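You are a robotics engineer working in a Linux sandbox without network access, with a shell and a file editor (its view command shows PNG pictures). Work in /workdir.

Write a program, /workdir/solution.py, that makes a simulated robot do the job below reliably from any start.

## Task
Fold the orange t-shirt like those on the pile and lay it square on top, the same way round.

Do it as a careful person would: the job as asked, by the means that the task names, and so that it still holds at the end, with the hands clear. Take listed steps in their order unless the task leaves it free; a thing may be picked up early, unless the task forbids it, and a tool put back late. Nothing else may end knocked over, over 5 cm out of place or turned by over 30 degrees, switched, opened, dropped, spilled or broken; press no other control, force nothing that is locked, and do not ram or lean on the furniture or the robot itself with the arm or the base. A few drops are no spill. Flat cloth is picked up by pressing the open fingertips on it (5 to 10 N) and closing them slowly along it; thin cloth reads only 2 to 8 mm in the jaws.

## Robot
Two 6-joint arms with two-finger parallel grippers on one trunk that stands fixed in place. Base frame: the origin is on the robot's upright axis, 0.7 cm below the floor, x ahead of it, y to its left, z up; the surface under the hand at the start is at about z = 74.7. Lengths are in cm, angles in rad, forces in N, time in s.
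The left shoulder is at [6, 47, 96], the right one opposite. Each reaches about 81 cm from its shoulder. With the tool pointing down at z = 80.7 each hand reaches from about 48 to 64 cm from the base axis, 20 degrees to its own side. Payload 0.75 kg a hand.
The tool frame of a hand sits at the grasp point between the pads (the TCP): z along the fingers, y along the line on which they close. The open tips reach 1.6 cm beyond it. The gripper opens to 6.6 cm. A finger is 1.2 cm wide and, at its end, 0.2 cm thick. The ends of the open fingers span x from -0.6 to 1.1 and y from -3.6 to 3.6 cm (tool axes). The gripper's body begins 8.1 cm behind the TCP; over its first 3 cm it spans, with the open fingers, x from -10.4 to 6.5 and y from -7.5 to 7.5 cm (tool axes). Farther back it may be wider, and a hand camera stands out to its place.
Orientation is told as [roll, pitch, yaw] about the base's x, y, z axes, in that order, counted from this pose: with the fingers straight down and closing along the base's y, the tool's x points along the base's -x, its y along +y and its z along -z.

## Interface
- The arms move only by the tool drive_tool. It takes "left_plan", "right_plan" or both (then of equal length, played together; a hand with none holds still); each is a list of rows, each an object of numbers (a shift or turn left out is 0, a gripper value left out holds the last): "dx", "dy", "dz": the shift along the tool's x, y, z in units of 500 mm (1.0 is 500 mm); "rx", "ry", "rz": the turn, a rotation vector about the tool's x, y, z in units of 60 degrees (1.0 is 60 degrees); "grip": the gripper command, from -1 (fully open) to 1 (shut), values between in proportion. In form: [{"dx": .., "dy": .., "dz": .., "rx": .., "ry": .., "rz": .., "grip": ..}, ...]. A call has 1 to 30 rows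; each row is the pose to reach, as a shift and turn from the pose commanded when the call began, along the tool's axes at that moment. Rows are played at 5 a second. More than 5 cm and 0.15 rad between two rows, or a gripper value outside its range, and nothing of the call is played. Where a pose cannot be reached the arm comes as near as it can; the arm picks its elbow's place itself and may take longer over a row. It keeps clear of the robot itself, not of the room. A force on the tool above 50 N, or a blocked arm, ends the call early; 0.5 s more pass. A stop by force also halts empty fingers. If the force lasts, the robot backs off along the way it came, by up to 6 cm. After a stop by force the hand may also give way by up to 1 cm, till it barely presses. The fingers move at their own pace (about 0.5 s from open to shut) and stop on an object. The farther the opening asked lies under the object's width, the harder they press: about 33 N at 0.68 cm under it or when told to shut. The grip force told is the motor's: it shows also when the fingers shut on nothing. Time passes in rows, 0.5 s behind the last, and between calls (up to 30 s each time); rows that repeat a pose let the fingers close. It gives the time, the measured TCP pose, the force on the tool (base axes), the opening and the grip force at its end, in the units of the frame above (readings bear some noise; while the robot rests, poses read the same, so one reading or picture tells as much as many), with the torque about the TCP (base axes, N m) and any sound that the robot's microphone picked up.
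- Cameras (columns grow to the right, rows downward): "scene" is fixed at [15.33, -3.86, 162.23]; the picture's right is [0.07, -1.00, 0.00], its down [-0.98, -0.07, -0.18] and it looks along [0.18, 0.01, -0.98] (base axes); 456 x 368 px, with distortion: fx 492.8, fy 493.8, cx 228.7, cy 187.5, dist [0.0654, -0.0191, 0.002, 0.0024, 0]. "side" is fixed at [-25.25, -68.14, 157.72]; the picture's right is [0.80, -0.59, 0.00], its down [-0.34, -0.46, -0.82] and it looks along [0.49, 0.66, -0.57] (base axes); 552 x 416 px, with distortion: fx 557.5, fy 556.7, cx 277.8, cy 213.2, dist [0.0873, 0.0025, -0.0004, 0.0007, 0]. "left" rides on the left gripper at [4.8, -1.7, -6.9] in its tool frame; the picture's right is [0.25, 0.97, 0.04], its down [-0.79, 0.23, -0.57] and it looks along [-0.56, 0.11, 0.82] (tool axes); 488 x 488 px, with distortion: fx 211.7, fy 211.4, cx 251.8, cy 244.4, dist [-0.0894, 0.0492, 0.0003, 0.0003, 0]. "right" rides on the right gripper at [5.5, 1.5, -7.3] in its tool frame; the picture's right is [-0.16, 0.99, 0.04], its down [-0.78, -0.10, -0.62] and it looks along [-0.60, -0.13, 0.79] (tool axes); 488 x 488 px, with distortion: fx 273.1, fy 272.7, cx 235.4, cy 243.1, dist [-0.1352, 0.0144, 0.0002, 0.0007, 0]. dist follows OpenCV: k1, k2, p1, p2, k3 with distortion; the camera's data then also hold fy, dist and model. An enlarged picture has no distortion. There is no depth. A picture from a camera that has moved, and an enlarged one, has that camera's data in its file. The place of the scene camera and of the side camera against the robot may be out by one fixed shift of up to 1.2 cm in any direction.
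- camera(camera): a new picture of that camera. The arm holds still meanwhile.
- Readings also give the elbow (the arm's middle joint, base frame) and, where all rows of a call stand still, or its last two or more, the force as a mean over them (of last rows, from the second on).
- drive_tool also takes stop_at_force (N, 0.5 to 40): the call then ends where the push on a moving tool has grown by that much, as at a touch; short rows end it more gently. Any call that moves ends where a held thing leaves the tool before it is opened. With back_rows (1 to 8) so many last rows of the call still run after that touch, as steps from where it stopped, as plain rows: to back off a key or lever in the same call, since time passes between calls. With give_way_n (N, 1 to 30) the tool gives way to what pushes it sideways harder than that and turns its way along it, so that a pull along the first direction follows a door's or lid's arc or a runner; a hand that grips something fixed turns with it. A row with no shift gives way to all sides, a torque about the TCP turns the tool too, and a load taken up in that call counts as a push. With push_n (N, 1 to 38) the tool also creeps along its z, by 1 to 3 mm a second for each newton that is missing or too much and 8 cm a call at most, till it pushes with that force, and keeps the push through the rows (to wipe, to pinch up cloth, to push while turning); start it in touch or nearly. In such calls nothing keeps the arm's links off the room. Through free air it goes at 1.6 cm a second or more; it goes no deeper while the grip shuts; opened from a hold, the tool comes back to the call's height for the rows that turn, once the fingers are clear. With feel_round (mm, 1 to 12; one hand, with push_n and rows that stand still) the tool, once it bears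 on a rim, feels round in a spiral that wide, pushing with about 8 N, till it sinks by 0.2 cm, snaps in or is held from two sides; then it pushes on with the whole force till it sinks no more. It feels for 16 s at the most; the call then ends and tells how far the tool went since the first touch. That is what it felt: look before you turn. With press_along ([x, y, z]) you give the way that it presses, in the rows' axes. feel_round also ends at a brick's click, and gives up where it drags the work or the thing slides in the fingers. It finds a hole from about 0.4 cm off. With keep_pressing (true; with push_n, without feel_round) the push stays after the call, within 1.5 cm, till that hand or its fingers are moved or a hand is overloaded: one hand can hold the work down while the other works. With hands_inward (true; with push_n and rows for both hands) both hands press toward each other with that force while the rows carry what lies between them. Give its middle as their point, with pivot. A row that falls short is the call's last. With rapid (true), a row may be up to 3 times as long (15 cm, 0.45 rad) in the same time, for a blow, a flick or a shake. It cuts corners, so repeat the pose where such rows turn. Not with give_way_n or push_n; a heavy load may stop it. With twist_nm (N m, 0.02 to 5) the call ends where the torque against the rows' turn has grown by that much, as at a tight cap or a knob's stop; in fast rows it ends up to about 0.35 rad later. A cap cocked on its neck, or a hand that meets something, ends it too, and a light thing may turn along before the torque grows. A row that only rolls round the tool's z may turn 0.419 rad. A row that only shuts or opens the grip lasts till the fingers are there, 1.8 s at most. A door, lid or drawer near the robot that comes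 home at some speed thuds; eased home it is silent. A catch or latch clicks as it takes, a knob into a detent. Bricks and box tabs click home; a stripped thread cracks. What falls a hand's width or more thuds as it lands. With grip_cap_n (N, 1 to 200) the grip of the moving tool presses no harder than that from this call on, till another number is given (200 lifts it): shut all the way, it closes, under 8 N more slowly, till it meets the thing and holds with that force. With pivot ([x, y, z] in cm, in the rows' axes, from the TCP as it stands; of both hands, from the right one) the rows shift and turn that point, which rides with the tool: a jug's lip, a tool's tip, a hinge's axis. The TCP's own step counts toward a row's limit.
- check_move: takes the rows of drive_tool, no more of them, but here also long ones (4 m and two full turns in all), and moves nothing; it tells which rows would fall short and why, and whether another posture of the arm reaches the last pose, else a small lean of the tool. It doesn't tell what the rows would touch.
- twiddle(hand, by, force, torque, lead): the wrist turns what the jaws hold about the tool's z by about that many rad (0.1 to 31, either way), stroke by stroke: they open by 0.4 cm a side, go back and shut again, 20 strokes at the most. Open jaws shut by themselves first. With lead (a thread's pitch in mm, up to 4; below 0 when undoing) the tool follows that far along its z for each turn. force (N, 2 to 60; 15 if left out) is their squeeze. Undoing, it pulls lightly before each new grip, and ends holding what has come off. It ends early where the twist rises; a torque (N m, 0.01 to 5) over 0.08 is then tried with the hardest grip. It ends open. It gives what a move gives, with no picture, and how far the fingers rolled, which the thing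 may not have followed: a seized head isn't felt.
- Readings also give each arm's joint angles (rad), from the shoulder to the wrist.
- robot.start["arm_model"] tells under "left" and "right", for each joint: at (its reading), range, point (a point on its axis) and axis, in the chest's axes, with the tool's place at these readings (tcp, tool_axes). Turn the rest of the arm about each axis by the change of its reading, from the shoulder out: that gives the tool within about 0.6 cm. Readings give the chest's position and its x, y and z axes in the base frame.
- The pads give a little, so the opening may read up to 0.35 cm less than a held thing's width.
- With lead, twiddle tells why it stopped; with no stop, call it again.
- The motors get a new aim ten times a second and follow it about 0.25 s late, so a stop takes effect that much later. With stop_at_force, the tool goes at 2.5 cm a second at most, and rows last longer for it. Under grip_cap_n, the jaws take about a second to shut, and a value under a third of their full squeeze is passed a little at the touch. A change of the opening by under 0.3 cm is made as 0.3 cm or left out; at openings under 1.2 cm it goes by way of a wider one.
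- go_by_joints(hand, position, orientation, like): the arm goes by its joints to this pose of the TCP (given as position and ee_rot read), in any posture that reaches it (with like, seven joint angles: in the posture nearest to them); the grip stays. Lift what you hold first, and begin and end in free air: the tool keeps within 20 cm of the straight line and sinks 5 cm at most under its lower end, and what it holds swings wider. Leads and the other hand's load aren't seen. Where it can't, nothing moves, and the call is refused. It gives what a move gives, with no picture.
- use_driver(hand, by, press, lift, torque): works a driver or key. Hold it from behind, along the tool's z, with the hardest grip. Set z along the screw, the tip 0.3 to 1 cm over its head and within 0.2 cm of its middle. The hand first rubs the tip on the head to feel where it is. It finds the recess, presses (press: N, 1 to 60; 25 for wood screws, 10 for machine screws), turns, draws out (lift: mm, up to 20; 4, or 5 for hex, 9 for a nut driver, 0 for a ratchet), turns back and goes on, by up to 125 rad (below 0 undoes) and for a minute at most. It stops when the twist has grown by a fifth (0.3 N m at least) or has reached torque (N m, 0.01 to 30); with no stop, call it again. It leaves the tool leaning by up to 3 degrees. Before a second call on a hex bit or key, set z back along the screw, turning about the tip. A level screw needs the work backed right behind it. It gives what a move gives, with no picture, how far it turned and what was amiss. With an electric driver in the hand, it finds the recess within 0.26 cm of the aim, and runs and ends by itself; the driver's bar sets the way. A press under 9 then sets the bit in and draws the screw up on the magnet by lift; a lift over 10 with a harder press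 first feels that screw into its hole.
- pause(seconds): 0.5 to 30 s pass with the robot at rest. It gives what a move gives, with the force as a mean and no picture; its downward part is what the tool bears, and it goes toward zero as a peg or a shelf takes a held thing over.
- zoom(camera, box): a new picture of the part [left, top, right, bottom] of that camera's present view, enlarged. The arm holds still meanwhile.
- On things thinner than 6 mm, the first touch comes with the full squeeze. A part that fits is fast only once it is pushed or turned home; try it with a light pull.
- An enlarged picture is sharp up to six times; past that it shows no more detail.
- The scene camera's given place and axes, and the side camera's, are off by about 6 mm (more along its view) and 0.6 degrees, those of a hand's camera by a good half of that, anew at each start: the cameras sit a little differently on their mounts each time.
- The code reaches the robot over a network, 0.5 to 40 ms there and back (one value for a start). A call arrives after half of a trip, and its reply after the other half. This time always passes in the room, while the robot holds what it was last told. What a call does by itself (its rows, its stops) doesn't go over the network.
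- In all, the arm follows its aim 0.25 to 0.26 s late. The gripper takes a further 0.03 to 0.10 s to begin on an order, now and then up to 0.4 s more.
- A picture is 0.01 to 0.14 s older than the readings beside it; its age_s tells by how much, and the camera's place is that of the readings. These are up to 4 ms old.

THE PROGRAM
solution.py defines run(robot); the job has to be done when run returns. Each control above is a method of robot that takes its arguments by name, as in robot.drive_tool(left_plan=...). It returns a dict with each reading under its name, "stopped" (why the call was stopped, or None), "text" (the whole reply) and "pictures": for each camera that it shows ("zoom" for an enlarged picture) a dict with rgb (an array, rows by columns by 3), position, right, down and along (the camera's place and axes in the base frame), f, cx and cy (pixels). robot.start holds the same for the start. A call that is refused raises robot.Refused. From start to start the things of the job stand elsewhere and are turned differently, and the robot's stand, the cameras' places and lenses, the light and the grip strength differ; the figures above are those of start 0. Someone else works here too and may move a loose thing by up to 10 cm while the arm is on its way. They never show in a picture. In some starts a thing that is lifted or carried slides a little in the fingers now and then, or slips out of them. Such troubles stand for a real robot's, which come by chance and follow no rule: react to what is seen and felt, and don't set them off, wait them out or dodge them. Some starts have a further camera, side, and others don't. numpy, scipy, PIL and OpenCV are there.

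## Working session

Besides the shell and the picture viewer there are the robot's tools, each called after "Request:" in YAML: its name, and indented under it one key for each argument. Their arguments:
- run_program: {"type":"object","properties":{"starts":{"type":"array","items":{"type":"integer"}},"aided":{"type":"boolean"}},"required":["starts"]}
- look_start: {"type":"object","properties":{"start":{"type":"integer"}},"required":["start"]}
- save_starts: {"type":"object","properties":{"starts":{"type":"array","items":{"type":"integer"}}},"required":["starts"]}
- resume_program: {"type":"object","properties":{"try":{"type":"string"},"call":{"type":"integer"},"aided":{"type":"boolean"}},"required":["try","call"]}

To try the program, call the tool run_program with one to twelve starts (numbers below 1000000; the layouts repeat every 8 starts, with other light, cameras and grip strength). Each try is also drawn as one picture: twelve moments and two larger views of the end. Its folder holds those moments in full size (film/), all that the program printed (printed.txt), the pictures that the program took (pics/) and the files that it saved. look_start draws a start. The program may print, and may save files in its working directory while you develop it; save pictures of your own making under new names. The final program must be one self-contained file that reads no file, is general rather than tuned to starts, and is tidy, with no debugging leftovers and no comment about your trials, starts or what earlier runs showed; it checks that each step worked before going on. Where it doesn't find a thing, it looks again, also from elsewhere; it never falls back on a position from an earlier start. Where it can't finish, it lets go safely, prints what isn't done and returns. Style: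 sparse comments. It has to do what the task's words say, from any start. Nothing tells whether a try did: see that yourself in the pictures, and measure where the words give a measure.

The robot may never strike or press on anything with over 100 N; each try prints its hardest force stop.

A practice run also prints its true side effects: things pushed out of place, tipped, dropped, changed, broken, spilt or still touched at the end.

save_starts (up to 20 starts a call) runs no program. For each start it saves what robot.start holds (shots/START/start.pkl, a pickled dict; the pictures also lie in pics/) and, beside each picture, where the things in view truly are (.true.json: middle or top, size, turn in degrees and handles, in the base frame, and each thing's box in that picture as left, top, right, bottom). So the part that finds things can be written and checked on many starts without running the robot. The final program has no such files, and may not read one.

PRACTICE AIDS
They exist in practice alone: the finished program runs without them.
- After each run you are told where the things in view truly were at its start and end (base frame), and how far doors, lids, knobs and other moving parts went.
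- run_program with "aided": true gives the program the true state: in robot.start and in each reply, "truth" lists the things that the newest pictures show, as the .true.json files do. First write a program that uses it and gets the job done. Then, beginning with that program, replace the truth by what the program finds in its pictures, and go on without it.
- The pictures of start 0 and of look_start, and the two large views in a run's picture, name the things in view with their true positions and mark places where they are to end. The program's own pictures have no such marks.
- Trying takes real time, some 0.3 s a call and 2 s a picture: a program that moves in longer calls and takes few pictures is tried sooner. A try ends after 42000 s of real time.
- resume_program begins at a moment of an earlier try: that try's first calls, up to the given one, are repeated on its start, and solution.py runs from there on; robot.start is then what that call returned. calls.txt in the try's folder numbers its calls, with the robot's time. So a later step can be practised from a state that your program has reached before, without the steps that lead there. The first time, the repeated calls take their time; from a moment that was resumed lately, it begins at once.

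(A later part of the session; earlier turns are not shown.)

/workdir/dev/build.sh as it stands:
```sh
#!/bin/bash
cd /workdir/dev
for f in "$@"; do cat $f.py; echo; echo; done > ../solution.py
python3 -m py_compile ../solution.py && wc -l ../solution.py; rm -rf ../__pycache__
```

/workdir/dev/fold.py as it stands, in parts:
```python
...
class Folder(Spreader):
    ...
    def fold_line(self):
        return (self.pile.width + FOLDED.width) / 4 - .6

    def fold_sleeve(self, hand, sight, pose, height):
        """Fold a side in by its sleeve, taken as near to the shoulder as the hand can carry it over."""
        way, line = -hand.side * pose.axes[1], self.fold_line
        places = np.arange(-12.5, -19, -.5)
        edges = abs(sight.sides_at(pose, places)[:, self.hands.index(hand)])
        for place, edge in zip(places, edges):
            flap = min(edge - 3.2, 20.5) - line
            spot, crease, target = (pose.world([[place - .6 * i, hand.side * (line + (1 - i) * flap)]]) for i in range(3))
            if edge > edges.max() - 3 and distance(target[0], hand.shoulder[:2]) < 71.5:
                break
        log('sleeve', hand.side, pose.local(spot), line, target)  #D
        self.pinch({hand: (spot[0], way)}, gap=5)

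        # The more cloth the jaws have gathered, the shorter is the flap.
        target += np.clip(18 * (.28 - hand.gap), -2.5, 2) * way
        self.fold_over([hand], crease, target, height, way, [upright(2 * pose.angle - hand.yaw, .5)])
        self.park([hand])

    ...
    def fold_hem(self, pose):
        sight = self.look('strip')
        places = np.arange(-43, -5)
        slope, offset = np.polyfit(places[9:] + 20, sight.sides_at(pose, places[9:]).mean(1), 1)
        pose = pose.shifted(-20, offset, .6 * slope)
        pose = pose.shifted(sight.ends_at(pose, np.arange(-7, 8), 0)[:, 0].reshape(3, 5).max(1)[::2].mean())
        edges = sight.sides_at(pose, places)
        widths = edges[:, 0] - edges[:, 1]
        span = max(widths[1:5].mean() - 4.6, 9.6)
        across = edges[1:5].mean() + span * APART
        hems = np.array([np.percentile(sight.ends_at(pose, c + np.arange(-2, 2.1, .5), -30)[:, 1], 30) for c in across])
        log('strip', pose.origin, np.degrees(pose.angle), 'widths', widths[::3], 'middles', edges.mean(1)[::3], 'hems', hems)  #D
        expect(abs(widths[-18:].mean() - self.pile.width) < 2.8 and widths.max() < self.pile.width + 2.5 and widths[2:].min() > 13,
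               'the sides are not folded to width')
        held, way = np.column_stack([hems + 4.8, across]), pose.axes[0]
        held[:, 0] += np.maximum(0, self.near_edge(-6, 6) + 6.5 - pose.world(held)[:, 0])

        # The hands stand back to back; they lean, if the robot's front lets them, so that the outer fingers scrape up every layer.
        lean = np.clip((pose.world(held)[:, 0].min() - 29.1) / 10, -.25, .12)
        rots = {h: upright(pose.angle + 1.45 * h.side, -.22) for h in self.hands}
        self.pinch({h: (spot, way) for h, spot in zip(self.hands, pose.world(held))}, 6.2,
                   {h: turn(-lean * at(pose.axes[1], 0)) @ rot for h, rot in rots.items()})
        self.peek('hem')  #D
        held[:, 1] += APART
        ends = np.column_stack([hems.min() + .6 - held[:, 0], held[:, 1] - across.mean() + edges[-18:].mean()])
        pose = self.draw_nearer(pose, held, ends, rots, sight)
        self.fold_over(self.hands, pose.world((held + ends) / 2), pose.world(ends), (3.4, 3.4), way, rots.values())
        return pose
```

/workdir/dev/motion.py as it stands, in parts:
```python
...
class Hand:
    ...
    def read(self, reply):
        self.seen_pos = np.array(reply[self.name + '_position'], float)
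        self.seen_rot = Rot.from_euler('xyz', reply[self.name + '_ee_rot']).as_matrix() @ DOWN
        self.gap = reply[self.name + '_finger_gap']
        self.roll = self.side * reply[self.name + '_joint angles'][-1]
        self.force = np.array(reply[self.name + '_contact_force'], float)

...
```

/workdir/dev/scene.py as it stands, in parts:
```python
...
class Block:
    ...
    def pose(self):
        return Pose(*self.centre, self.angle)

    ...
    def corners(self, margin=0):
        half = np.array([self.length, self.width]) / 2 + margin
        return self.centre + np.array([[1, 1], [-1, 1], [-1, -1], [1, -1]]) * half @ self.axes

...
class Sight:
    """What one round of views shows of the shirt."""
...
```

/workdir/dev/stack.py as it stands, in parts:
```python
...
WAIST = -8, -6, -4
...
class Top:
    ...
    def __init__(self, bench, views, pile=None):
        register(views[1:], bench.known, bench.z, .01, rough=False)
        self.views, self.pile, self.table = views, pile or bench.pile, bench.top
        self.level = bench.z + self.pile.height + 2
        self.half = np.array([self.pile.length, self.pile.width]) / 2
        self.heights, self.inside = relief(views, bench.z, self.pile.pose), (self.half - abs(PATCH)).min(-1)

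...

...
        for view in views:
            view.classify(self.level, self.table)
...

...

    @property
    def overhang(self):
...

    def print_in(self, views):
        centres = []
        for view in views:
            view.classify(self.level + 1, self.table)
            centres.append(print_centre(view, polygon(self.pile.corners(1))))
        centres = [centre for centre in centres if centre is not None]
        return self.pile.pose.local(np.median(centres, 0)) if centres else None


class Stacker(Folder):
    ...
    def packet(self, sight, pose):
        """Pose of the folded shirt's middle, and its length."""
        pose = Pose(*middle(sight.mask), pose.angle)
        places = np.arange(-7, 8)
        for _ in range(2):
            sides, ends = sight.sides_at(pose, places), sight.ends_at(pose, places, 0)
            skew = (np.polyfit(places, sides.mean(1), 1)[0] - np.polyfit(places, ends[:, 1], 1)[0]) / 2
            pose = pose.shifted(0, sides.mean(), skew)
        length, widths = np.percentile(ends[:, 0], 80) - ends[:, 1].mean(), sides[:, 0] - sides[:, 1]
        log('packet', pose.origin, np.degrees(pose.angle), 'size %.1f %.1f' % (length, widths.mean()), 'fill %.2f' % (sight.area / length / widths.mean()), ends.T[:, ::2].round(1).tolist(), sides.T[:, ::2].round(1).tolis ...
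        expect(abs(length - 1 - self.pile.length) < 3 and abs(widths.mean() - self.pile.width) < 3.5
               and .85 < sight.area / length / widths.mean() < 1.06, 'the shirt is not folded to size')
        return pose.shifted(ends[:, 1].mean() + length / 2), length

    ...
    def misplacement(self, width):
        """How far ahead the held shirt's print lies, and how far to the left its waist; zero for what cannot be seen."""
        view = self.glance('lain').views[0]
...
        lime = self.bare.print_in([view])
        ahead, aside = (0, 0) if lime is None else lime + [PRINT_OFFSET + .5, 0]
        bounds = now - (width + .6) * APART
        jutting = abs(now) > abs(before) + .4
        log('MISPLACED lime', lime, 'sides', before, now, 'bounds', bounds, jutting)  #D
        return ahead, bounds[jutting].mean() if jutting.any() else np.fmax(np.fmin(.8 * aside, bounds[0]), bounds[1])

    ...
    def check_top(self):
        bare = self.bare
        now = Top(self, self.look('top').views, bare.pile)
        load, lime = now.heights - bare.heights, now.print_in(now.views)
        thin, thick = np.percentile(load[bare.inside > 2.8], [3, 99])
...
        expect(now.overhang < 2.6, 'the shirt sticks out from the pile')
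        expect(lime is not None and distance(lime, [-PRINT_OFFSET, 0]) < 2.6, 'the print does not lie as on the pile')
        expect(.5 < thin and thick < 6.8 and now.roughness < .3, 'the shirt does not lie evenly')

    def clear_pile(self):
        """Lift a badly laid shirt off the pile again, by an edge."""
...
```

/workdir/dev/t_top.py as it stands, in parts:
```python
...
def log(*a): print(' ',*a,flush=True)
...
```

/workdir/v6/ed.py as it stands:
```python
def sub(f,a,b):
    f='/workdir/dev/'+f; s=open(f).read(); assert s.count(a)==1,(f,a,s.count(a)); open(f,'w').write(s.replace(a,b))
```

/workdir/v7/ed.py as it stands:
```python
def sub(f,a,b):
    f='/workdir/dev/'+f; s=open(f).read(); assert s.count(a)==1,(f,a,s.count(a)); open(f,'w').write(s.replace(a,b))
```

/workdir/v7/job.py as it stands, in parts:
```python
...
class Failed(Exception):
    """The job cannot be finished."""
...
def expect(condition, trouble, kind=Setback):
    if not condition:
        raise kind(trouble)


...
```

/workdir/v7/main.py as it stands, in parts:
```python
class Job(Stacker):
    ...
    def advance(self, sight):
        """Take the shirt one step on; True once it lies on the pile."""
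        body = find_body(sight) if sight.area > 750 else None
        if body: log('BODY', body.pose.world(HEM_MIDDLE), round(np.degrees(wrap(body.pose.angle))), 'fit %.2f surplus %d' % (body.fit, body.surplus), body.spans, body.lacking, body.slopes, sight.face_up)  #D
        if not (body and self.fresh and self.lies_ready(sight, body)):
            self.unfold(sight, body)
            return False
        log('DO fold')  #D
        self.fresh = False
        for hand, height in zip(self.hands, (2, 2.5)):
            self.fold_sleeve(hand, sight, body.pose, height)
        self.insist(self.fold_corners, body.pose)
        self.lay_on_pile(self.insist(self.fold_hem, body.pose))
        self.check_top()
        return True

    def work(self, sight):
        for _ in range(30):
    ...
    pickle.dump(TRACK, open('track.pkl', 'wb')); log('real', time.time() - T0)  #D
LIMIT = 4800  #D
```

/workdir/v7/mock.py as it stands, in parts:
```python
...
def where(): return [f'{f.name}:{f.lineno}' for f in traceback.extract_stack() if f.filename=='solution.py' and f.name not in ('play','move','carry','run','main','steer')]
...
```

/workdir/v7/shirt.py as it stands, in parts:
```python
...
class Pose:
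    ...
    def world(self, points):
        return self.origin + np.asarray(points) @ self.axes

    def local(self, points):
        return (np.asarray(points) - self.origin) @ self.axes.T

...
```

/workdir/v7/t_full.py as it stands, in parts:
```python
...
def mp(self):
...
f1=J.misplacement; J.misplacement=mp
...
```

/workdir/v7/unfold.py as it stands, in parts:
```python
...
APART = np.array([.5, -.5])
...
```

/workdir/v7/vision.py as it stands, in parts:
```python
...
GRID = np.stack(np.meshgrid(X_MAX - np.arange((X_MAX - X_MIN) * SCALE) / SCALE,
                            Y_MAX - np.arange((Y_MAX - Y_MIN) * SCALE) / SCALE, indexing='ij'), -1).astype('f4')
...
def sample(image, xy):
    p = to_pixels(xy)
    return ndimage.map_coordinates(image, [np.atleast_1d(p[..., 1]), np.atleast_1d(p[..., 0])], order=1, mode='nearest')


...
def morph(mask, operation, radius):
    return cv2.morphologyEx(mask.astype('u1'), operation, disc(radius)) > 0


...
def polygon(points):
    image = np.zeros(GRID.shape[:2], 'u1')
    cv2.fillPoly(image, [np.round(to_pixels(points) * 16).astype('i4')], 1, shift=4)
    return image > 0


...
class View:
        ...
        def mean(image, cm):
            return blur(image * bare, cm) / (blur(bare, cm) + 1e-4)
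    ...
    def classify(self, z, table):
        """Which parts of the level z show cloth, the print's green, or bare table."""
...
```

```bash
cd /workdir/dev; cat > /tmp/e.py <<'E'
from ed import sub
s=open('stack.py').read()
i,j=s.index('    def sight(self, views):'),s.index('    def print_in(')
s=s[:i]+'''    def silhouette(self, views):
        for view in views:
            view.classify(self.level, self.table)
        return self.pile.pose.local(GRID[morph(Sight(views, self.level, polygon(self.pile.corners())).mask, cv2.MORPH_OPEN, .8)])

    def waist(self, view):
        """How far cloth goes to the left and to the right at the waist; NaN where the picture ends before it does."""
        along, across = self.silhouette([view]).T
        sides = np.array([side * np.mean([np.max(side * across[abs(along - place) < .3], initial=0) for place in WAIST]) for side in (1, -1)])
        shown = [sample(view.seen * 1., self.pile.pose.world([[place, beyond] for place in WAIST])).min() > .5 for beyond in sides + 2 * APART]
        return np.where(shown, sides, np.nan)

    @property
    def overhang(self):
        return np.max(abs(self.silhouette(self.views)) - self.half, initial=0)

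'''+s[j:]
open('stack.py','w').write(s)
sub('stack.py',"self.pile.height + 1.3\n","self.pile.height + 2\n")
sub('stack.py',"self.level + 1.5","self.level + 1")
sub('stack.py',"before, now = (self.bare.sides([v], WAIST).mean(0) for v in (self.bare.views[0], view))","before, now = self.bare.waist(self.bare.views[0]), self.bare.waist(view)")
sub('stack.py',"PRINT_OFFSET + .2, 0","PRINT_OFFSET + .5, 0")
sub('stack.py',"now - width * APART","now - (width + .6) * APART")
sub('stack.py',"log('CHECK', now.overhang().round(1).tolist(), lime, thin, thick, now.roughness)  #D","S = now.silhouette(now.views); log('CHECK', S.max(0) - now.half, -S.min(0) - now.half, lime, np.array([thin, thick, now.roughness]))  #D")
sub('stack.py',"now.overhang().max() < 2.8","now.overhang < 2.6")
sub('stack.py',".5 < thin and thick < 6.8",".5 < thin and thick < 6.8 and now.roughness < .3")
E
PYTHONPATH=. python3 /tmp/e.py; time python3 t_top.py "lain|top" 049 050 048 | cut -c1-200
```

```text
049_start109/look33_lain.pkl w 20.2 ([[-10.5, 9.6], [-9.0, -10.0], [8.9, -8.7], [8.4, 9.0]], array([ 7.83, -2.14]))
  MISPLACED lime [-5.09 -1.81] sides [ 9.91 -9.  ] [ 10.97 -10.72] bounds [ 0.55 -0.3 ] [ True  True]
  -> [-0.99  0.12]
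049_start109/look37_lain.pkl w 20.2 ([[-10.5, -8.4], [7.3, -9.1], [8.1, 9.0], [-10.6, 11.6]], array([ 6.53, -2.2 ]))
  MISPLACED lime [-4.14 -0.49] sides [ 9.91 -9.  ] [12.24 -9.13] bounds [1.82 1.29] [ True False]
  -> [-0.04  1.82]
049_start109/look44_top.pkl w 20.2 ([[-10.0, -9.2], [8.7, -10.3], [10.8, 5.4], [-8.4, 10.7]], array([ 9.81, -4.16]))
  CHECK [-0.15  1.05] [0.51 1.59] [-3.85 -1.79] [1.8  6.15 0.5 ]
  -> the shirt does not lie evenly
049_start111/look30_lain.pkl w 20.1 ([[-12.8, 4.4], [-8.1, -14.4], [8.5, -11.2], [7.0, 6.9]], array([6.93, 1.99]))
  MISPLACED lime [-3.88 -2.36] sides [ 9.94 -9.1 ] [  9.87 -13.03] bounds [-0.46 -2.69] [False  True]
  -> [ 0.22 -2.69]
049_start111/look34_lain.pkl w 20.1 ([[-11.8, 7.9], [-10.8, -12.3], [6.6, -10.9], [8.4, 6.7]], array([7.64, 1.72]))
  MISPLACED lime [-4.14 -0.26] sides [ 9.94 -9.1 ] [  9.94 -11.63] bounds [-0.4 -1.3] [False  True]
  -> [-0.04 -1.3 ]
049_start111/look41_top.pkl w 20.1 ([[-11.2, 7.8], [-10.9, -12.4], [8.4, -12.7], [10.8, 5.7]], array([ 9.63, -0.2 ]))
  CHECK [ 0.43 -0.53] [0.29 2.44] [-3.68 -0.63] [2.25 4.95 0.22]
049_start112/look27_lain.pkl w 19.3 ([[-11.0, 7.3], [-9.1, -11.7], [10.3, -9.8], [7.5, 9.5]], array([8.27, 0.04]))
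  MISPLACED lime [-3.94 -2.4 ] sides [11.11 -7.89] [ 11.11 -12.36] bounds [ 1.18 -2.43] [False  True]
  -> [ 0.16 -2.43]
049_start112/look31_lain.pkl w 19.3 ([[-11.7, -8.8], [8.4, -10.4], [8.7, 9.2], [-10.0, 11.2]], array([ 8.17, -0.15]))
  MISPLACED lime [-4.27 -0.46] sides [11.11 -7.89] [ 11.78 -10.29] bounds [ 1.84 -0.36] [ True  True]
  -> [-0.17  0.74]
049_start112/look38_top.pkl w 19.3 ([[-11.5, -9.3], [9.2, -12.2], [13.8, 4.4], [-8.4, 10.5]], array([10.65, -2.77]))
  CHECK [1.84 0.41] [0.13 2.8 ] [-3.13 -1.46] [2.25 4.5  0.17]
  -> the shirt sticks out from the pile
049_start113/look33_lain.pkl w 19.0 ([[-12.0, -9.4], [6.8, -6.1], [7.0, 6.0], [-11.7, 10.4]], array([4.94, 2.32]))
  MISPLACED lime [-5.4  1.6] sides [11.09 -8.3 ] [11.55 -9.1 ] bounds [1.73 0.72] [ True  True]
  -> [-1.3   1.23]
049_start113/look37_lain.pkl w 19.0 ([[-10.9, 9.3], [-9.5, -10.8], [8.8, -6.2], [7.2, 6.2]], array([5.98, 2.01]))
  MISPLACED lime [-3.61  0.84] sides [11.09 -8.3 ] [ 11.22 -11.23] bounds [ 1.4  -1.42] [False  True]
  -> [ 0.49 -1.42]
049_start113/look44_top.pkl w 19.0 ([[-9.5, -10.7], [9.7, -6.6], [10.2, 7.2], [-11.2, 9.2]], array([8.26, 2.31]))
  CHECK [-0.47  0.31] [0.7  1.72] [-3.29  1.11] [2.1  5.55 0.32]
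  -> the shirt does not lie evenly
049_start114/look31_lain.pkl w 20.0 ([[-10.8, -6.5], [10.2, -5.7], [12.1, 8.6], [-8.5, 12.6]], array([10.99,  1.02]))
  MISPLACED lime [-2.53  2.65] sides [9.6 nan] [11.99   nan] bounds [1.69  nan] [ True False]
  -> [1.57 1.69]
049_start114/look38_top.pkl w 20.0 ([[-10.7, -6.4], [10.1, -9.3], [14.8, 5.6], [-7.4, 12.7]], array([12.42, -0.46]))
  CHECK [3.45 2.55] [0.33 0.31] [-1.52  2.11] [2.7  7.2  0.23]
  -> the shirt sticks out from the pile
049_start115/look26_lain.pkl w 20.6 ([[-9.9, -9.0], [9.2, -9.4], [9.7, 9.4], [-9.3, 11.1]], array([ 6.33, -1.01]))
  MISPLACED lime [-2.59  0.84] sides [ 9.66 -9.2 ] [ 10.74 -10.02] bounds [0.15 0.57] [ True  True]
  -> [1.51 0.36]
049_start115/look33_top.pkl w 20.6 ([[-9.7, -9.6], [10.3, -11.4], [12.8, 7.1], [-8.2, 10.5]], array([11.89, -3.02]))
  CHECK [ 3.21 -0.  ] [-0.22  1.68] [-1.66 -0.21] [2.1  5.1  0.25]
  -> the shirt sticks out from the pile
049_start118/look25_lain.pkl w 19.0 ([[-13.4, -7.5], [4.9, -8.9], [4.2, 9.2], [-13.3, 10.5]], array([7.99, 1.36]))
  MISPLACED lime [-5.97  1.26] sides [ 9.12 -8.89] [10.58 -9.29] bounds [0.77 0.53] [ True False]
  -> [-1.87  0.77]
049_start118/look29_lain.pkl w 19.0 ([[-11.9, -8.5], [6.9, -9.2], [6.0, 7.6], [-12.5, 9.6]], array([9.2 , 1.08]))
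  MISPLACED lime [-4.41  0.61] sides [ 9.12 -8.89] [  9.85 -10.29] bounds [ 0.04 -0.47] [ True  True]
  -> [-0.31 -0.22]
049_start118/look36_top.pkl w 19.0 ([[-11.9, -8.4], [8.6, -9.6], [9.6, 7.8], [-12.2, 9.7]], array([10.52,  0.1 ]))
  CHECK [0.28 0.62] [1.32 1.26] [-3.95  0.67] [2.55 4.35 0.15]
050_start109/look20_lain.pkl w 20.2 ([[-10.9, 7.6], [-7.0, -12.2], [9.5, -8.9], [7.5, 8.7]], array([ 8.  , -1.33]))
  MISPLACED lime [-3.46 -3.42] sides [10.36 -8.45] [ 10.42 -11.72] bounds [ 0.02 -1.32] [False  True]
  -> [ 0.64 -1.32]
050_start109/look24_lain.pkl w 20.2 ([[-11.3, -7.6], [7.2, -9.4], [8.5, 8.6], [-9.8, 11.5]], array([ 7.  , -1.94]))
  MISPLACED lime [-4.19 -1.06] sides [10.36 -8.45] [12.82 -9.12] bounds [2.42 1.28] [ True  True]
  -> [-0.09  1.85]
050_start109/look31_top.pkl w 20.2 ([[-11.2, -7.7], [8.1, -11.0], [11.0, 6.0], [-8.8, 11.1]], array([ 8.51, -3.13]))
  CHECK [0.29 2.03] [0.32 2.04] [-3.73 -1.72] [2.1  4.8  0.25]
048_start100/look36_lain.pkl w 21.1 ([[-10.6, 9.6], [-9.9, -12.6], [10.7, -8.1], [10.9, 8.5]], array([ 6.27, -2.3 ]))
  MISPLACED lime [-4.8  -0.92] sides [ 9.57 -9.17] [  9.83 -11.97] bounds [-1.03 -1.1 ] [False  True]
  -> [-0.7 -1.1]
048_start100/look37_lain.pkl w 21.1 ([[-4.5, 11.8], [-6.2, -10.3], [10.8, -9.2], [14.1, 7.5]], array([ 9.97, -1.31]))
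  MISPLACED lime [-1.82  0.94] sides [ 9.57 -9.17] [10.23 -9.83] bounds [-0.63  1.03] [ True  True]
  -> [2.28 0.2 ]
048_start100/look38_top.pkl w 21.1 ([[-4.9, 11.7], [-6.3, -10.4], [10.8, -9.4], [14.6, 7.9]], array([11.97, -0.32]))
  CHECK [2.58 1.86] [-0.17  1.02] [-1.95  0.89] [0.   6.   0.47]
  -> the shirt does not lie evenly
048_start101/look27_lain.pkl w 21.4 ([[-8.6, -10.9], [11.6, -8.9], [9.7, 10.9], [-10.0, 10.4]], array([ 9.9 , -0.67]))
  MISPLACED lime [-3.84 -0.76] sides [12.5  nan] [12.43   nan] bounds [1.43  nan] [False False]
  -> [ 0.26 -0.61]
048_start106/look29_lain.pkl w 21.3 ([[-11.6, -7.5], [7.0, -10.3], [11.9, 10.6], [-8.2, 13.4]], array([ 9.1 , -2.14]))
  MISPLACED lime [-3.93  0.06] sides [10.29 -8.27] [ 13.02 -11.35] bounds [ 2.05 -0.38] [ True  True]
  -> [0.17 0.84]
048_start106/look30_top.pkl w 21.3 ([[-10.5, -9.6], [7.3, -10.8], [11.4, 11.1], [-8.3, 13.3]], array([ 8.79, -1.95]))
  CHECK [0.47 3.62] [0.28 2.3 ] [-4.1   0.04] [1.65 4.05 0.18]
  -> the shirt sticks out from the pile
048_start96/look29_lain.pkl w 20.7 ([[-8.9, -9.9], [10.1, -9.4], [10.4, 8.8], [-10.4, 9.9]], array([8.41, 2.09]))
  MISPLACED lime [-5.69  0.05] sides [ 9.39 -8.78] [  9.92 -10.85] bounds [-0.72 -0.22] [ True  True]
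  -> [-1.59 -0.47]
048_start96/look30_top.pkl w 20.7 ([[-8.9, -9.7], [12.7, -9.1], [12.5, 9.7], [-10.6, 10.1]], array([10.62,  3.28]))
  CHECK [1.98 2.63] [-0.14  1.36] [-3.3   1.17] [3.   4.95 0.16]
  -> the shirt sticks out from the pile
048_start97/look47_lain.pkl w 19.4 ([[-13.1, 10.4], [-11.0, -9.1], [7.7, -5.6], [7.1, 6.1]], array([ 5.87, -0.11]))
  MISPLACED lime [-5.51  0.45] sides [9.27  nan] [10.95   nan] bounds [0.95  nan] [ True False]
  -> [-1.41  0.95]
048_start97/look48_lain.pkl w 19.4 ([[-11.3, 7.8], [-5.3, -11.6], [11.2, -5.3], [3.4, 9.4]], array([ 7.03, -1.03]))
  MISPLACED lime [-2.13 -1.15] sides [9.27  nan] [9.41  nan] bounds [-0.59   nan] [False False]
  -> [ 1.97 -0.92]
real	4m7.955s
user	5m52.757s
sys	0m3.095s
```

```bash
cd /workdir/dev; cat mock.py t_full.py
```

```text
"""Kinematic stand-in for the robot: only for catching Python errors and refused rows."""
import pickle, numpy as np, cv2, os, sys
from scipy.spatial.transform import Rotation as Rot
DOWN = np.diag([-1., 1., -1.])
sys.path.insert(0,'/workdir/dev'); from ik import ik, LIM
import traceback
def where(): return [f'{f.name}:{f.lineno}' for f in traceback.extract_stack() if f.filename=='solution.py' and f.name not in ('play','move','carry','run','main','steer')]
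class Refused(Exception): pass
class Mock:
    Refused = Refused
    def __init__(self, k=0):
        self.start = pickle.load(open(f'/workdir/shots/{k}/start.pkl', 'rb')); s = self.start
        self.z = 74.2; self.clock = 0
        self.pose = {h: [np.array(s[h + '_position']), Rot.from_euler('xyz', s[h + '_ee_rot']).as_matrix() @ DOWN, -1.] for h in ('left', 'right')}
        self.mount = {}; self.q = {h: ik(h, *self.pose[h][:2]) for h in self.pose}; self.said = set()
        for h in self.pose:
            p, R, _ = self.pose[h]; c = s['pictures'][h]
            self.mount[h] = {k: R.T @ (np.array(c[k]) - (p if k == 'position' else 0)) for k in ('position', 'right', 'down', 'along')}
        rng = np.random.default_rng(0); n = cv2.GaussianBlur(rng.normal(size=(1200, 1800)).astype('f4'), (0, 0), 9, sigmaY=2.); n /= n.std()
        self.wood = (np.array([200, 170, 120]) * (1 + .05 * n[..., None])).astype('f4')
        self.wood[~self.poly([[22, -60], [80, -60], [80, 48], [22, 48]])] = 60
        self.pile = np.array([48., -36]), .4
        self.shapes = []; self.tee = None; self.on_release = lambda: None
    def say(self, *a):
        k = (a[0], a[1], str(where()))
        if k not in self.said: self.said.add(k); print(*a, where())
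    def px(self, p): return ((np.array([110, 90]) - np.asarray(p, float)) * 10)[..., ::-1]
    def poly(self, p):
        m = np.zeros((1200, 1800), 'u1'); cv2.fillPoly(m, [self.px(p).astype('i4')], 1); return m > 0
    def reply(self, **kw):
        r = dict(stopped=None, text='', clock=self.clock); r.update(kw)
        for h, (p, R, g) in self.pose.items():
            q = p.copy(); q[2] = max(q[2], self.z + 1.6 * -R[2, 2])
            r.update({h + '_position': q.tolist(), h + '_ee_rot': Rot.from_matrix(R @ DOWN.T).as_euler('xyz').tolist(), h + '_finger_gap': max(.6, 3.3 * (1 - g)), h + '_contact_force': [0, 0, 0], h + '_joint angles': list(self.q[h] * (-1 if h == 'left' else 1))})
        return r
    def drive_tool(self, left_plan=None, right_plan=None, **o):
        stopped = None; released = False
        if left_plan and right_plan: assert len(left_plan) == len(right_plan)
        for h, plan in (('left', left_plan), ('right', right_plan)):
            if not plan: continue
            assert 1 <= len(plan) <= 30
            p0, R0, g0 = self.pose[h]; sh = np.array([6, 47 if h == 'left' else -47, 96]); k = 3 if o.get('rapid') else 1
            for row in plan:
                p = p0 + R0 @ np.array([row['dx'], row['dy'], row['dz']]) * 50; R = R0 @ Rot.from_rotvec(np.array([row['rx'], row['ry'], row['rz']]) * np.pi / 3).as_matrix()
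                assert np.linalg.norm(p - self.pose[h][0]) <= 5 * k and Rot.from_matrix(R.T @ self.pose[h][1]).magnitude() <= (.419 if np.allclose(p, self.pose[h][0], atol=1e-6) and np.allclose(R[:, 2], self.pose[h][1][:, 2], atol=1e-6) else .15 * k) and abs(row['grip']) <= 1, (h, p, self.pose[h][0], Rot.from_matrix(R.T @ self.pose[h][1]).magnitude())
                if np.linalg.norm(p - 20 * R[:, 2] - sh) > 60.2: self.say('out of reach', h, p)
                q = ik(h, p, R, self.q[h]); bad = (q < LIM[:, 0] + .02) | (q > LIM[:, 1] - [0, 0, 0, .1, .05, .1]) | (abs(q) > 2.95)
                if bad[[0, 1, 3, 4, 5]].any(): self.say('limit', h, np.flatnonzero(bad) + 1, p.round(), q.round(2))
                if abs(q[4]) < .2: self.say('singular', h, p.round(), q.round(2))
                if abs(q - self.q[h]).max() > .6: self.say('fast', h, p.round(), q.round(2))
                self.q[h] = q
                self.pose[h] = [p, R, row['grip']]
                if o.get('stop_at_force') and p[2] < self.z + 1.6: stopped = 'force'; break
            released |= g0 > .9 and self.pose[h][2] < .5
        self.clock += len(left_plan or right_plan) * .2 + .5
        if released: self.on_release()
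        return self.reply(stopped=stopped)
    def go_by_joints(self, hand, position, orientation):
        self.pose[hand][:2] = np.array(position), Rot.from_euler('xyz', orientation).as_matrix() @ DOWN; self.q[hand] = ik(hand, *self.pose[hand][:2]); return self.reply()
    def zoom(self, camera, box):
        c = dict(self.start['pictures'][camera])
        if camera in self.pose:
            p, R, _ = self.pose[camera]; c.update({k: R @ v + (p if k == 'position' else 0) for k, v in self.mount[camera].items()})
        w, h = 2 * (box[2] - box[0]), 2 * (box[3] - box[1]); f, cx, cy = 2 * c['f'], 2 * (c['cx'] - box[0]), 2 * (c['cy'] - box[1])
        u, v = np.meshgrid(np.arange(w), np.arange(h)); d = ((u - cx) / f)[..., None] * np.array(c['right']) + ((v - cy) / f)[..., None] * np.array(c['down']) + np.array(c['along']); e = np.array(c['position'])
        def hit(z): return e[:2] + d[..., :2] * ((z - e[2]) / np.minimum(d[..., 2], -.01))[..., None]
        tex = self.wood.copy()
        for pts, col in self.shapes: tex[self.poly(pts)] = col
        q = self.px(hit(self.z)).astype('f4'); rgb = cv2.remap(tex, q[..., 0], q[..., 1], cv2.INTER_LINEAR, borderValue=(60, 60, 60))
        ce, a = self.pile; A = np.array([[np.cos(a), np.sin(a)], [-np.sin(a), np.cos(a)]])
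        for hh in (0, 1.4, 2.8, 4.2, 5.6):
            l = (hit(self.z + hh) - ce) @ A.T; rgb[(abs(l) < [10.8, 9.7]).all(-1)] = (200, 105, 45)
        rgb[np.linalg.norm(l - [-3.6, 0], axis=-1) < 4.3] = (160, 200, 80)
        out = dict(rgb=rgb.clip(0, 255).astype('u1'), f=f, cx=cx, cy=cy, **{k: c[k] for k in ('position', 'right', 'down', 'along')})
        return self.reply(pictures={'zoom': out}, truth=[self.tee] if self.tee else [])
    def camera(self, camera):
        r = self.zoom(camera, [0, 0, 244, 244]); r['pictures'][camera] = r['pictures']['zoom']; return r
ORANGE = (200, 105, 45)
HALF = np.array([[0, 5.5], [-3.5, 15], [-9, 23.5], [-17, 19], [-15, 15.5], [-43, 16]]); FLAT = np.vstack([HALF, HALF[::-1] * [1, -1]])
DIAG = np.vstack([HALF, [[-15, -16], [-9, -23.5], [-3.5, -15], [0, -5.5]]])
def place(p, xy, a): return np.array(p) @ np.array([[np.cos(a), np.sin(a)], [-np.sin(a), np.cos(a)]]) + xy
def load():
    os.makedirs('/tmp/mock', exist_ok=True); os.chdir('/tmp/mock'); ns = {}; exec(compile(open('/workdir/solution.py').read(), 'solution.py', 'exec'), ns); return ns
import sys; sys.path.insert(0,'/workdir/dev')
from mock import *
ns=load(); J=ns['Job']
H=ns['HALF']; F=np.vstack([H,H[::-1]*[1,-1]])
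A=F.copy(); A[:,1]=A[:,1].clip(None,9.5); B=A.copy(); B[:,1]=B[:,1].clip(-9.5); P=B.copy(); P[:,0]=P[:,0].clip(-22.6); T=F.copy(); T[:,0]=T[:,0].clip(None,-14)
D=np.vstack([H[:7],[[-14,-26.3]],H[2::-1]*[1,-1]])
PILES=list(zip([(49.4,-36.4),(48.4,-26.4),(41.8,-33.2),(47,-44.6),(38.6,-38),(53.8,-19.7),(50.9,-34.5),(42.7,-45.1)], [24,-36,41,-83,48,-2,18,33]))
def state(poly):
    m.shapes=[(np.array(poly,float),ORANGE)] if poly is not None else []; m.tee=dict(name='orange t-shirt',top_z=76,corners=[[0,0,0]],own_corners=[],neck=[49,39,0],lies_open=.5)
def after(name,then):
    f=getattr(J,name)
    def g(self,*a,**k):
        r=f(self,*a,**k); then(self,*a); return r
    setattr(J,name,g)
after('trail',lambda s,h,*a: state(np.array([[40,-6],[48,6],[46,24],[34,24],[33,6]])*[1,h.side]))
def taut(s):
    m.n+=1; state(place((D-D[6])*[1,-1],[28.5,-26],.65) if m.n==1 else place(T,[14.5,0],np.pi))
after('lay_taut',taut)
def hem(s):
    m.k+=1; state(place(F,[73,m.y],m.a))
    if m.k==1: m.shapes.append((np.array([[58+4*np.cos(a),4*np.sin(a)] for a in np.arange(0,6.2,.3)]),(160,200,80)))
after('lay_by_hem',hem)
f0=J.look
def lk(self,tag,*a):
    m.tag=tag
    if tag=='across': state([[27,-5],[57,-5],[56,25],[28,25]])
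    return f0(self,tag,*a)
J.look=lk
S=np.array([[0,9.5],[-20,9.5],[-44,17],[-46.6,10]]); S=np.vstack([S,S[::-1]*[1,-1]])
after('fold_sleeve',lambda s,*a: state(place(S,[73,m.y],m.a)))
after('fold_corners',lambda s,*a: state(place(B,[73,m.y],m.a)))
after('fold_hem',lambda s,*a: state(place(P,[60,m.y],m.a)))
def sl(self,hand,p,*a):
    if hand.side<0: a,b=p; m.pile=(b.origin-2*ns['unit'](b.origin-a.origin),b.angle)
def tw(self,p,g,spin): b=ns['Pose'](*g,p.angle+.8*spin); state(place(P,b.world([11.3,0]),b.angle))
after('tow',tw)
after('slide',sl)
def mp(self):
    f1(self); m.j+=1; return (2,2*(k%3-1)) if m.j==1 else (0,0)
f1=J.misplacement; J.misplacement=mp
after('lay_on_pile',lambda s,*a: (state(None),setattr(m,'load',2 if m.again else 9),setattr(m,'again',1)))
ns['relief']=lambda *a: np.zeros((192,192))+m.load
def rel(s):
    if m.load==9 and s.count>m.c0+0 and 'clear' in m.tag: m.load=0; state(place(F,[73,m.y],m.a))
after('release',rel)
after('push_pile',lambda s,*a: setattr(m,'pile',(s.pile.centre*1.,s.pile.angle)))
for k in map(int,sys.argv[1]):
    print('layout',k); m=Mock(); m.n=m.k=m.j=m.load=m.c0=0; m.again=k!=2; m.y=2*(k%3-1); m.a=.04*(k%3-1); m.pile=np.array(PILES[k][0]),np.radians(PILES[k][1]); state([[40,0],[56,2],[58,18],[42,20]]); ns['run'](m)
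```

```bash
cd /workdir/dev; cat > /tmp/e.py <<'E'
from ed import sub
sub('fold.py',"/ 4 - .6","/ 4 - .75")
sub('fold.py',"target += np.clip(18 * (.28 - hand.gap), -2.5, 2) * way","target += (np.clip(18 * (.28 - hand.gap), -2.5, 2) + .25 * (9.3 - flap)) * way")
sub('fold.py',"expect(abs(widths[-18:].mean() - self.pile.width) < 2.8 and","expect(-3.8 < widths[-18:].mean() - self.pile.width < 1.8 and")
sub('stack.py',"and abs(widths.mean() - self.pile.width) < 3.5","and -3.1 < widths.mean() - self.pile.width < 2")
sub('main.py','''        self.check_top()
        return True
''','''        self.check_top()
        if CLEAR: log('PASSED'); self.clear_pile(); raise Failed('cleared')  #D
        return True
''')
sub('main.py',"LIMIT = 4800  #D","LIMIT = 4500; CLEAR = True  #D")
sub('mock.py',"h + '_contact_force': [0, 0, 0]","h + '_contact_force': [0, 0, 15 * max(0, self.z - (p[2] + 1.6 * R[2, 2] - (1.65 * (1 - g) + .3) * abs(R[2, 1])))]")
sub('t_full.py',"(192,192))+m.load","(240,240))+5+m.load")
sub('t_full.py',"def mp(self):\n    f1(self)","def mp(self,w):\n    f1(self,w)")
E
PYTHONPATH=. python3 /tmp/e.py; ./build.sh motion vision scene shirt job unfold fold stack main; time timeout 560 python3 t_full.py 1; grep -v "^  [lr] \|^ s" /tmp/mock/log.txt | tail -40 | cut -c1-150
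```

```text
1717 ../solution.py
layout 1
Not done: the shirt does not lie neatly on the pile
tips [([-0.0, 11.7], 0.58, 0.0), ([0.0, -11.7], 0.58, 0.0)]
tips [([-0.0, 11.7], 0.36, 0.0), ([0.0, -11.7], 0.36, 0.0)]
tips [([-0.0, 11.7], 0.14, 0.0), ([0.0, -11.7], 0.14, 0.0)]
tips [([-0.0, 11.7], -0.08, 1.2), ([0.0, -11.7], -0.08, 1.2)]
tips [([-0.0, 11.7], -0.3, 4.5), ([0.0, -11.7], -0.3, 4.5)]
tips [([0.0, 10.5], -0.24, 3.6), ([0.0, -10.5], -0.24, 3.6)]
tips [([0.0, 9.2], -0.22, 3.2), ([0.0, -9.2], -0.22, 3.2)]
tips [([0.0, 8.0], -0.21, 3.1), ([0.0, -8.0], -0.21, 3.1)]
tips [([0.0, 6.7], -0.2, 3.0), ([0.0, -6.7], -0.2, 3.0)]
tips [([0.0, 5.5], -0.2, 3.0), ([0.0, -5.5], -0.2, 3.0)]
tips [([0.0, 6.5], 0.87, 0.0), ([-0.0, -6.5], 0.87, 0.0)]
span 12.333333333333334 12.203845217897081
LOOK 28 lain area 399 [] [49, 39, 0] 0.5 real 65
MISPLACED lime [-4.36  0.42] sides [ 9.67 -9.13] [ 9.67 -9.13] bounds [-0.16  0.7 ] [False False]
LOOK 32 lain area 399 [] [49, 39, 0] 0.5 real 67
MISPLACED lime [-4.36  0.42] sides [ 9.67 -9.13] [ 9.67 -9.13] bounds [-0.16  0.7 ] [False False]
follow 0.9747729566094854 21.44960854108628 19.252751623050774 5.733566846747867
LOOK 39 top area 0 [] [49, 39, 0] 0.5 real 73
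CHECK [-0.94 -0.68] [-0.04 -1.95] [-4.36  0.42] [2. 2. 0.]
PASSED
follow 0.9747729566094854 21.44960854108628 19.252751623050774 5.733566846747867
LOOK 40 clear area 0 [] [49, 39, 0] 0.5 real 82
load 1.0
follow 0.9747729566094854 21.44960854108628 19.252751623050774 5.733566846747867
LOOK 42 clear area 0 [] [49, 39, 0] 0.5 real 89
load 1.0
follow 0.9747729566094854 21.44960854108628 19.252751623050774 5.733566846747867
LOOK 44 clear area 0 [] [49, 39, 0] 0.5 real 97
load 1.0
follow 0.9747729566094854 21.44960854108628 19.252751623050774 5.733566846747867
LOOK 46 clear area 0 [] [49, 39, 0] 0.5 real 106
load 1.0
follow 0.9747729566094854 21.44960854108628 19.252751623050774 5.733566846747867
LOOK 48 clear area 0 [] [49, 39, 0] 0.5 real 114
load 1.0
follow 0.9747729566094854 21.44960854108628 19.252751623050774 5.733566846747867
LOOK 50 clear area 0 [] [49, 39, 0] 0.5 real 123
load 1.0
FAILED the shirt does not lie neatly on the pile
real 127.590491771698
real	2m8.213s
user	2m58.174s
sys	0m1.553s
```

```bash
cd /workdir; cp solution.py /tmp/full.py; cat > solution.py <<'E'
import time


def run(robot):
    begun = time.time()
    for _ in range(4):
        robot.pause(seconds=2)
    print(round(begun % 10000), round(time.time() % 10000))
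E
```

```text
(no output)
```

Request:
run_program:
  starts: [108]
  aided: true

```text
start 108: the program ran to its end; ended at 10 s after 4 calls; force stops 0; side effects: none; picture: runs/051_start108/film.png
truly, at the start (base frame, cm): orange t-shirt middle [45.6, -8.2, 76.7], its own corners (two of the hem, then the upper outer ends) [[37.5, -8.3, 74.1], [39.8, -16.2, 74.3], [44.5, -17.0, 74.0], [40.2, 1.5, 74.0]], the middle of its top edge [56.4, -9.7, 75.2], 20% lying open; folded orange t-shirt middle [38.6, -38.0, 78.9]; folded orange t-shirt middle [39.0, -38.4, 76.8]; folded orange t-shirt middle [38.9, -37.6, 74.9]
truly, at the end (base frame, cm): orange t-shirt middle [45.6, -8.2, 76.7], its own corners (two of the hem, then the upper outer ends) [[37.5, -8.3, 74.1], [39.8, -16.2, 74.3], [44.5, -17.0, 74.0], [40.2, 1.5, 74.0]], the middle of its top edge [56.4, -9.7, 75.2], 20% lying open; folded orange t-shirt middle [38.6, -38.0, 78.9]; folded orange t-shirt middle [39.0, -38.4, 76.8]; folded orange t-shirt middle [38.9, -37.6, 74.9]
9314 9320
```

Request:
run_program:
  starts: [109]
  aided: true

```text
start 109: the program ran to its end; ended at 10 s after 4 calls; force stops 0; side effects: none; picture: runs/052_start109/film.png
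truly, at the start (base frame, cm): orange t-shirt middle [46.9, 9.9, 76.9], its own corners (two of the hem, then the upper outer ends) [[41.6, 13.6, 74.0], [47.7, 13.1, 75.9], [52.3, 3.9, 73.9], [41.3, 17.0, 73.9]], the middle of its top edge [58.8, 10.7, 74.0], 20% lying open; folded orange t-shirt middle [53.8, -19.8, 78.7]; folded orange t-shirt middle [53.7, -20.4, 76.7]; folded orange t-shirt middle [54.3, -19.7, 74.8]
truly, at the end (base frame, cm): orange t-shirt middle [46.9, 9.9, 76.9], its own corners (two of the hem, then the upper outer ends) [[41.6, 13.6, 74.0], [47.7, 13.1, 75.9], [52.3, 3.9, 73.9], [41.3, 17.0, 73.9]], the middle of its top edge [58.8, 10.7, 74.0], 20% lying open; folded orange t-shirt middle [53.8, -19.8, 78.7]; folded orange t-shirt middle [53.7, -20.4, 76.7]; folded orange t-shirt middle [54.3, -19.7, 74.8]
9352 9358
```

```bash
cd /workdir/dev; ./build.sh motion vision scene shirt job unfold fold stack main
```

```text
1717 ../solution.py
```

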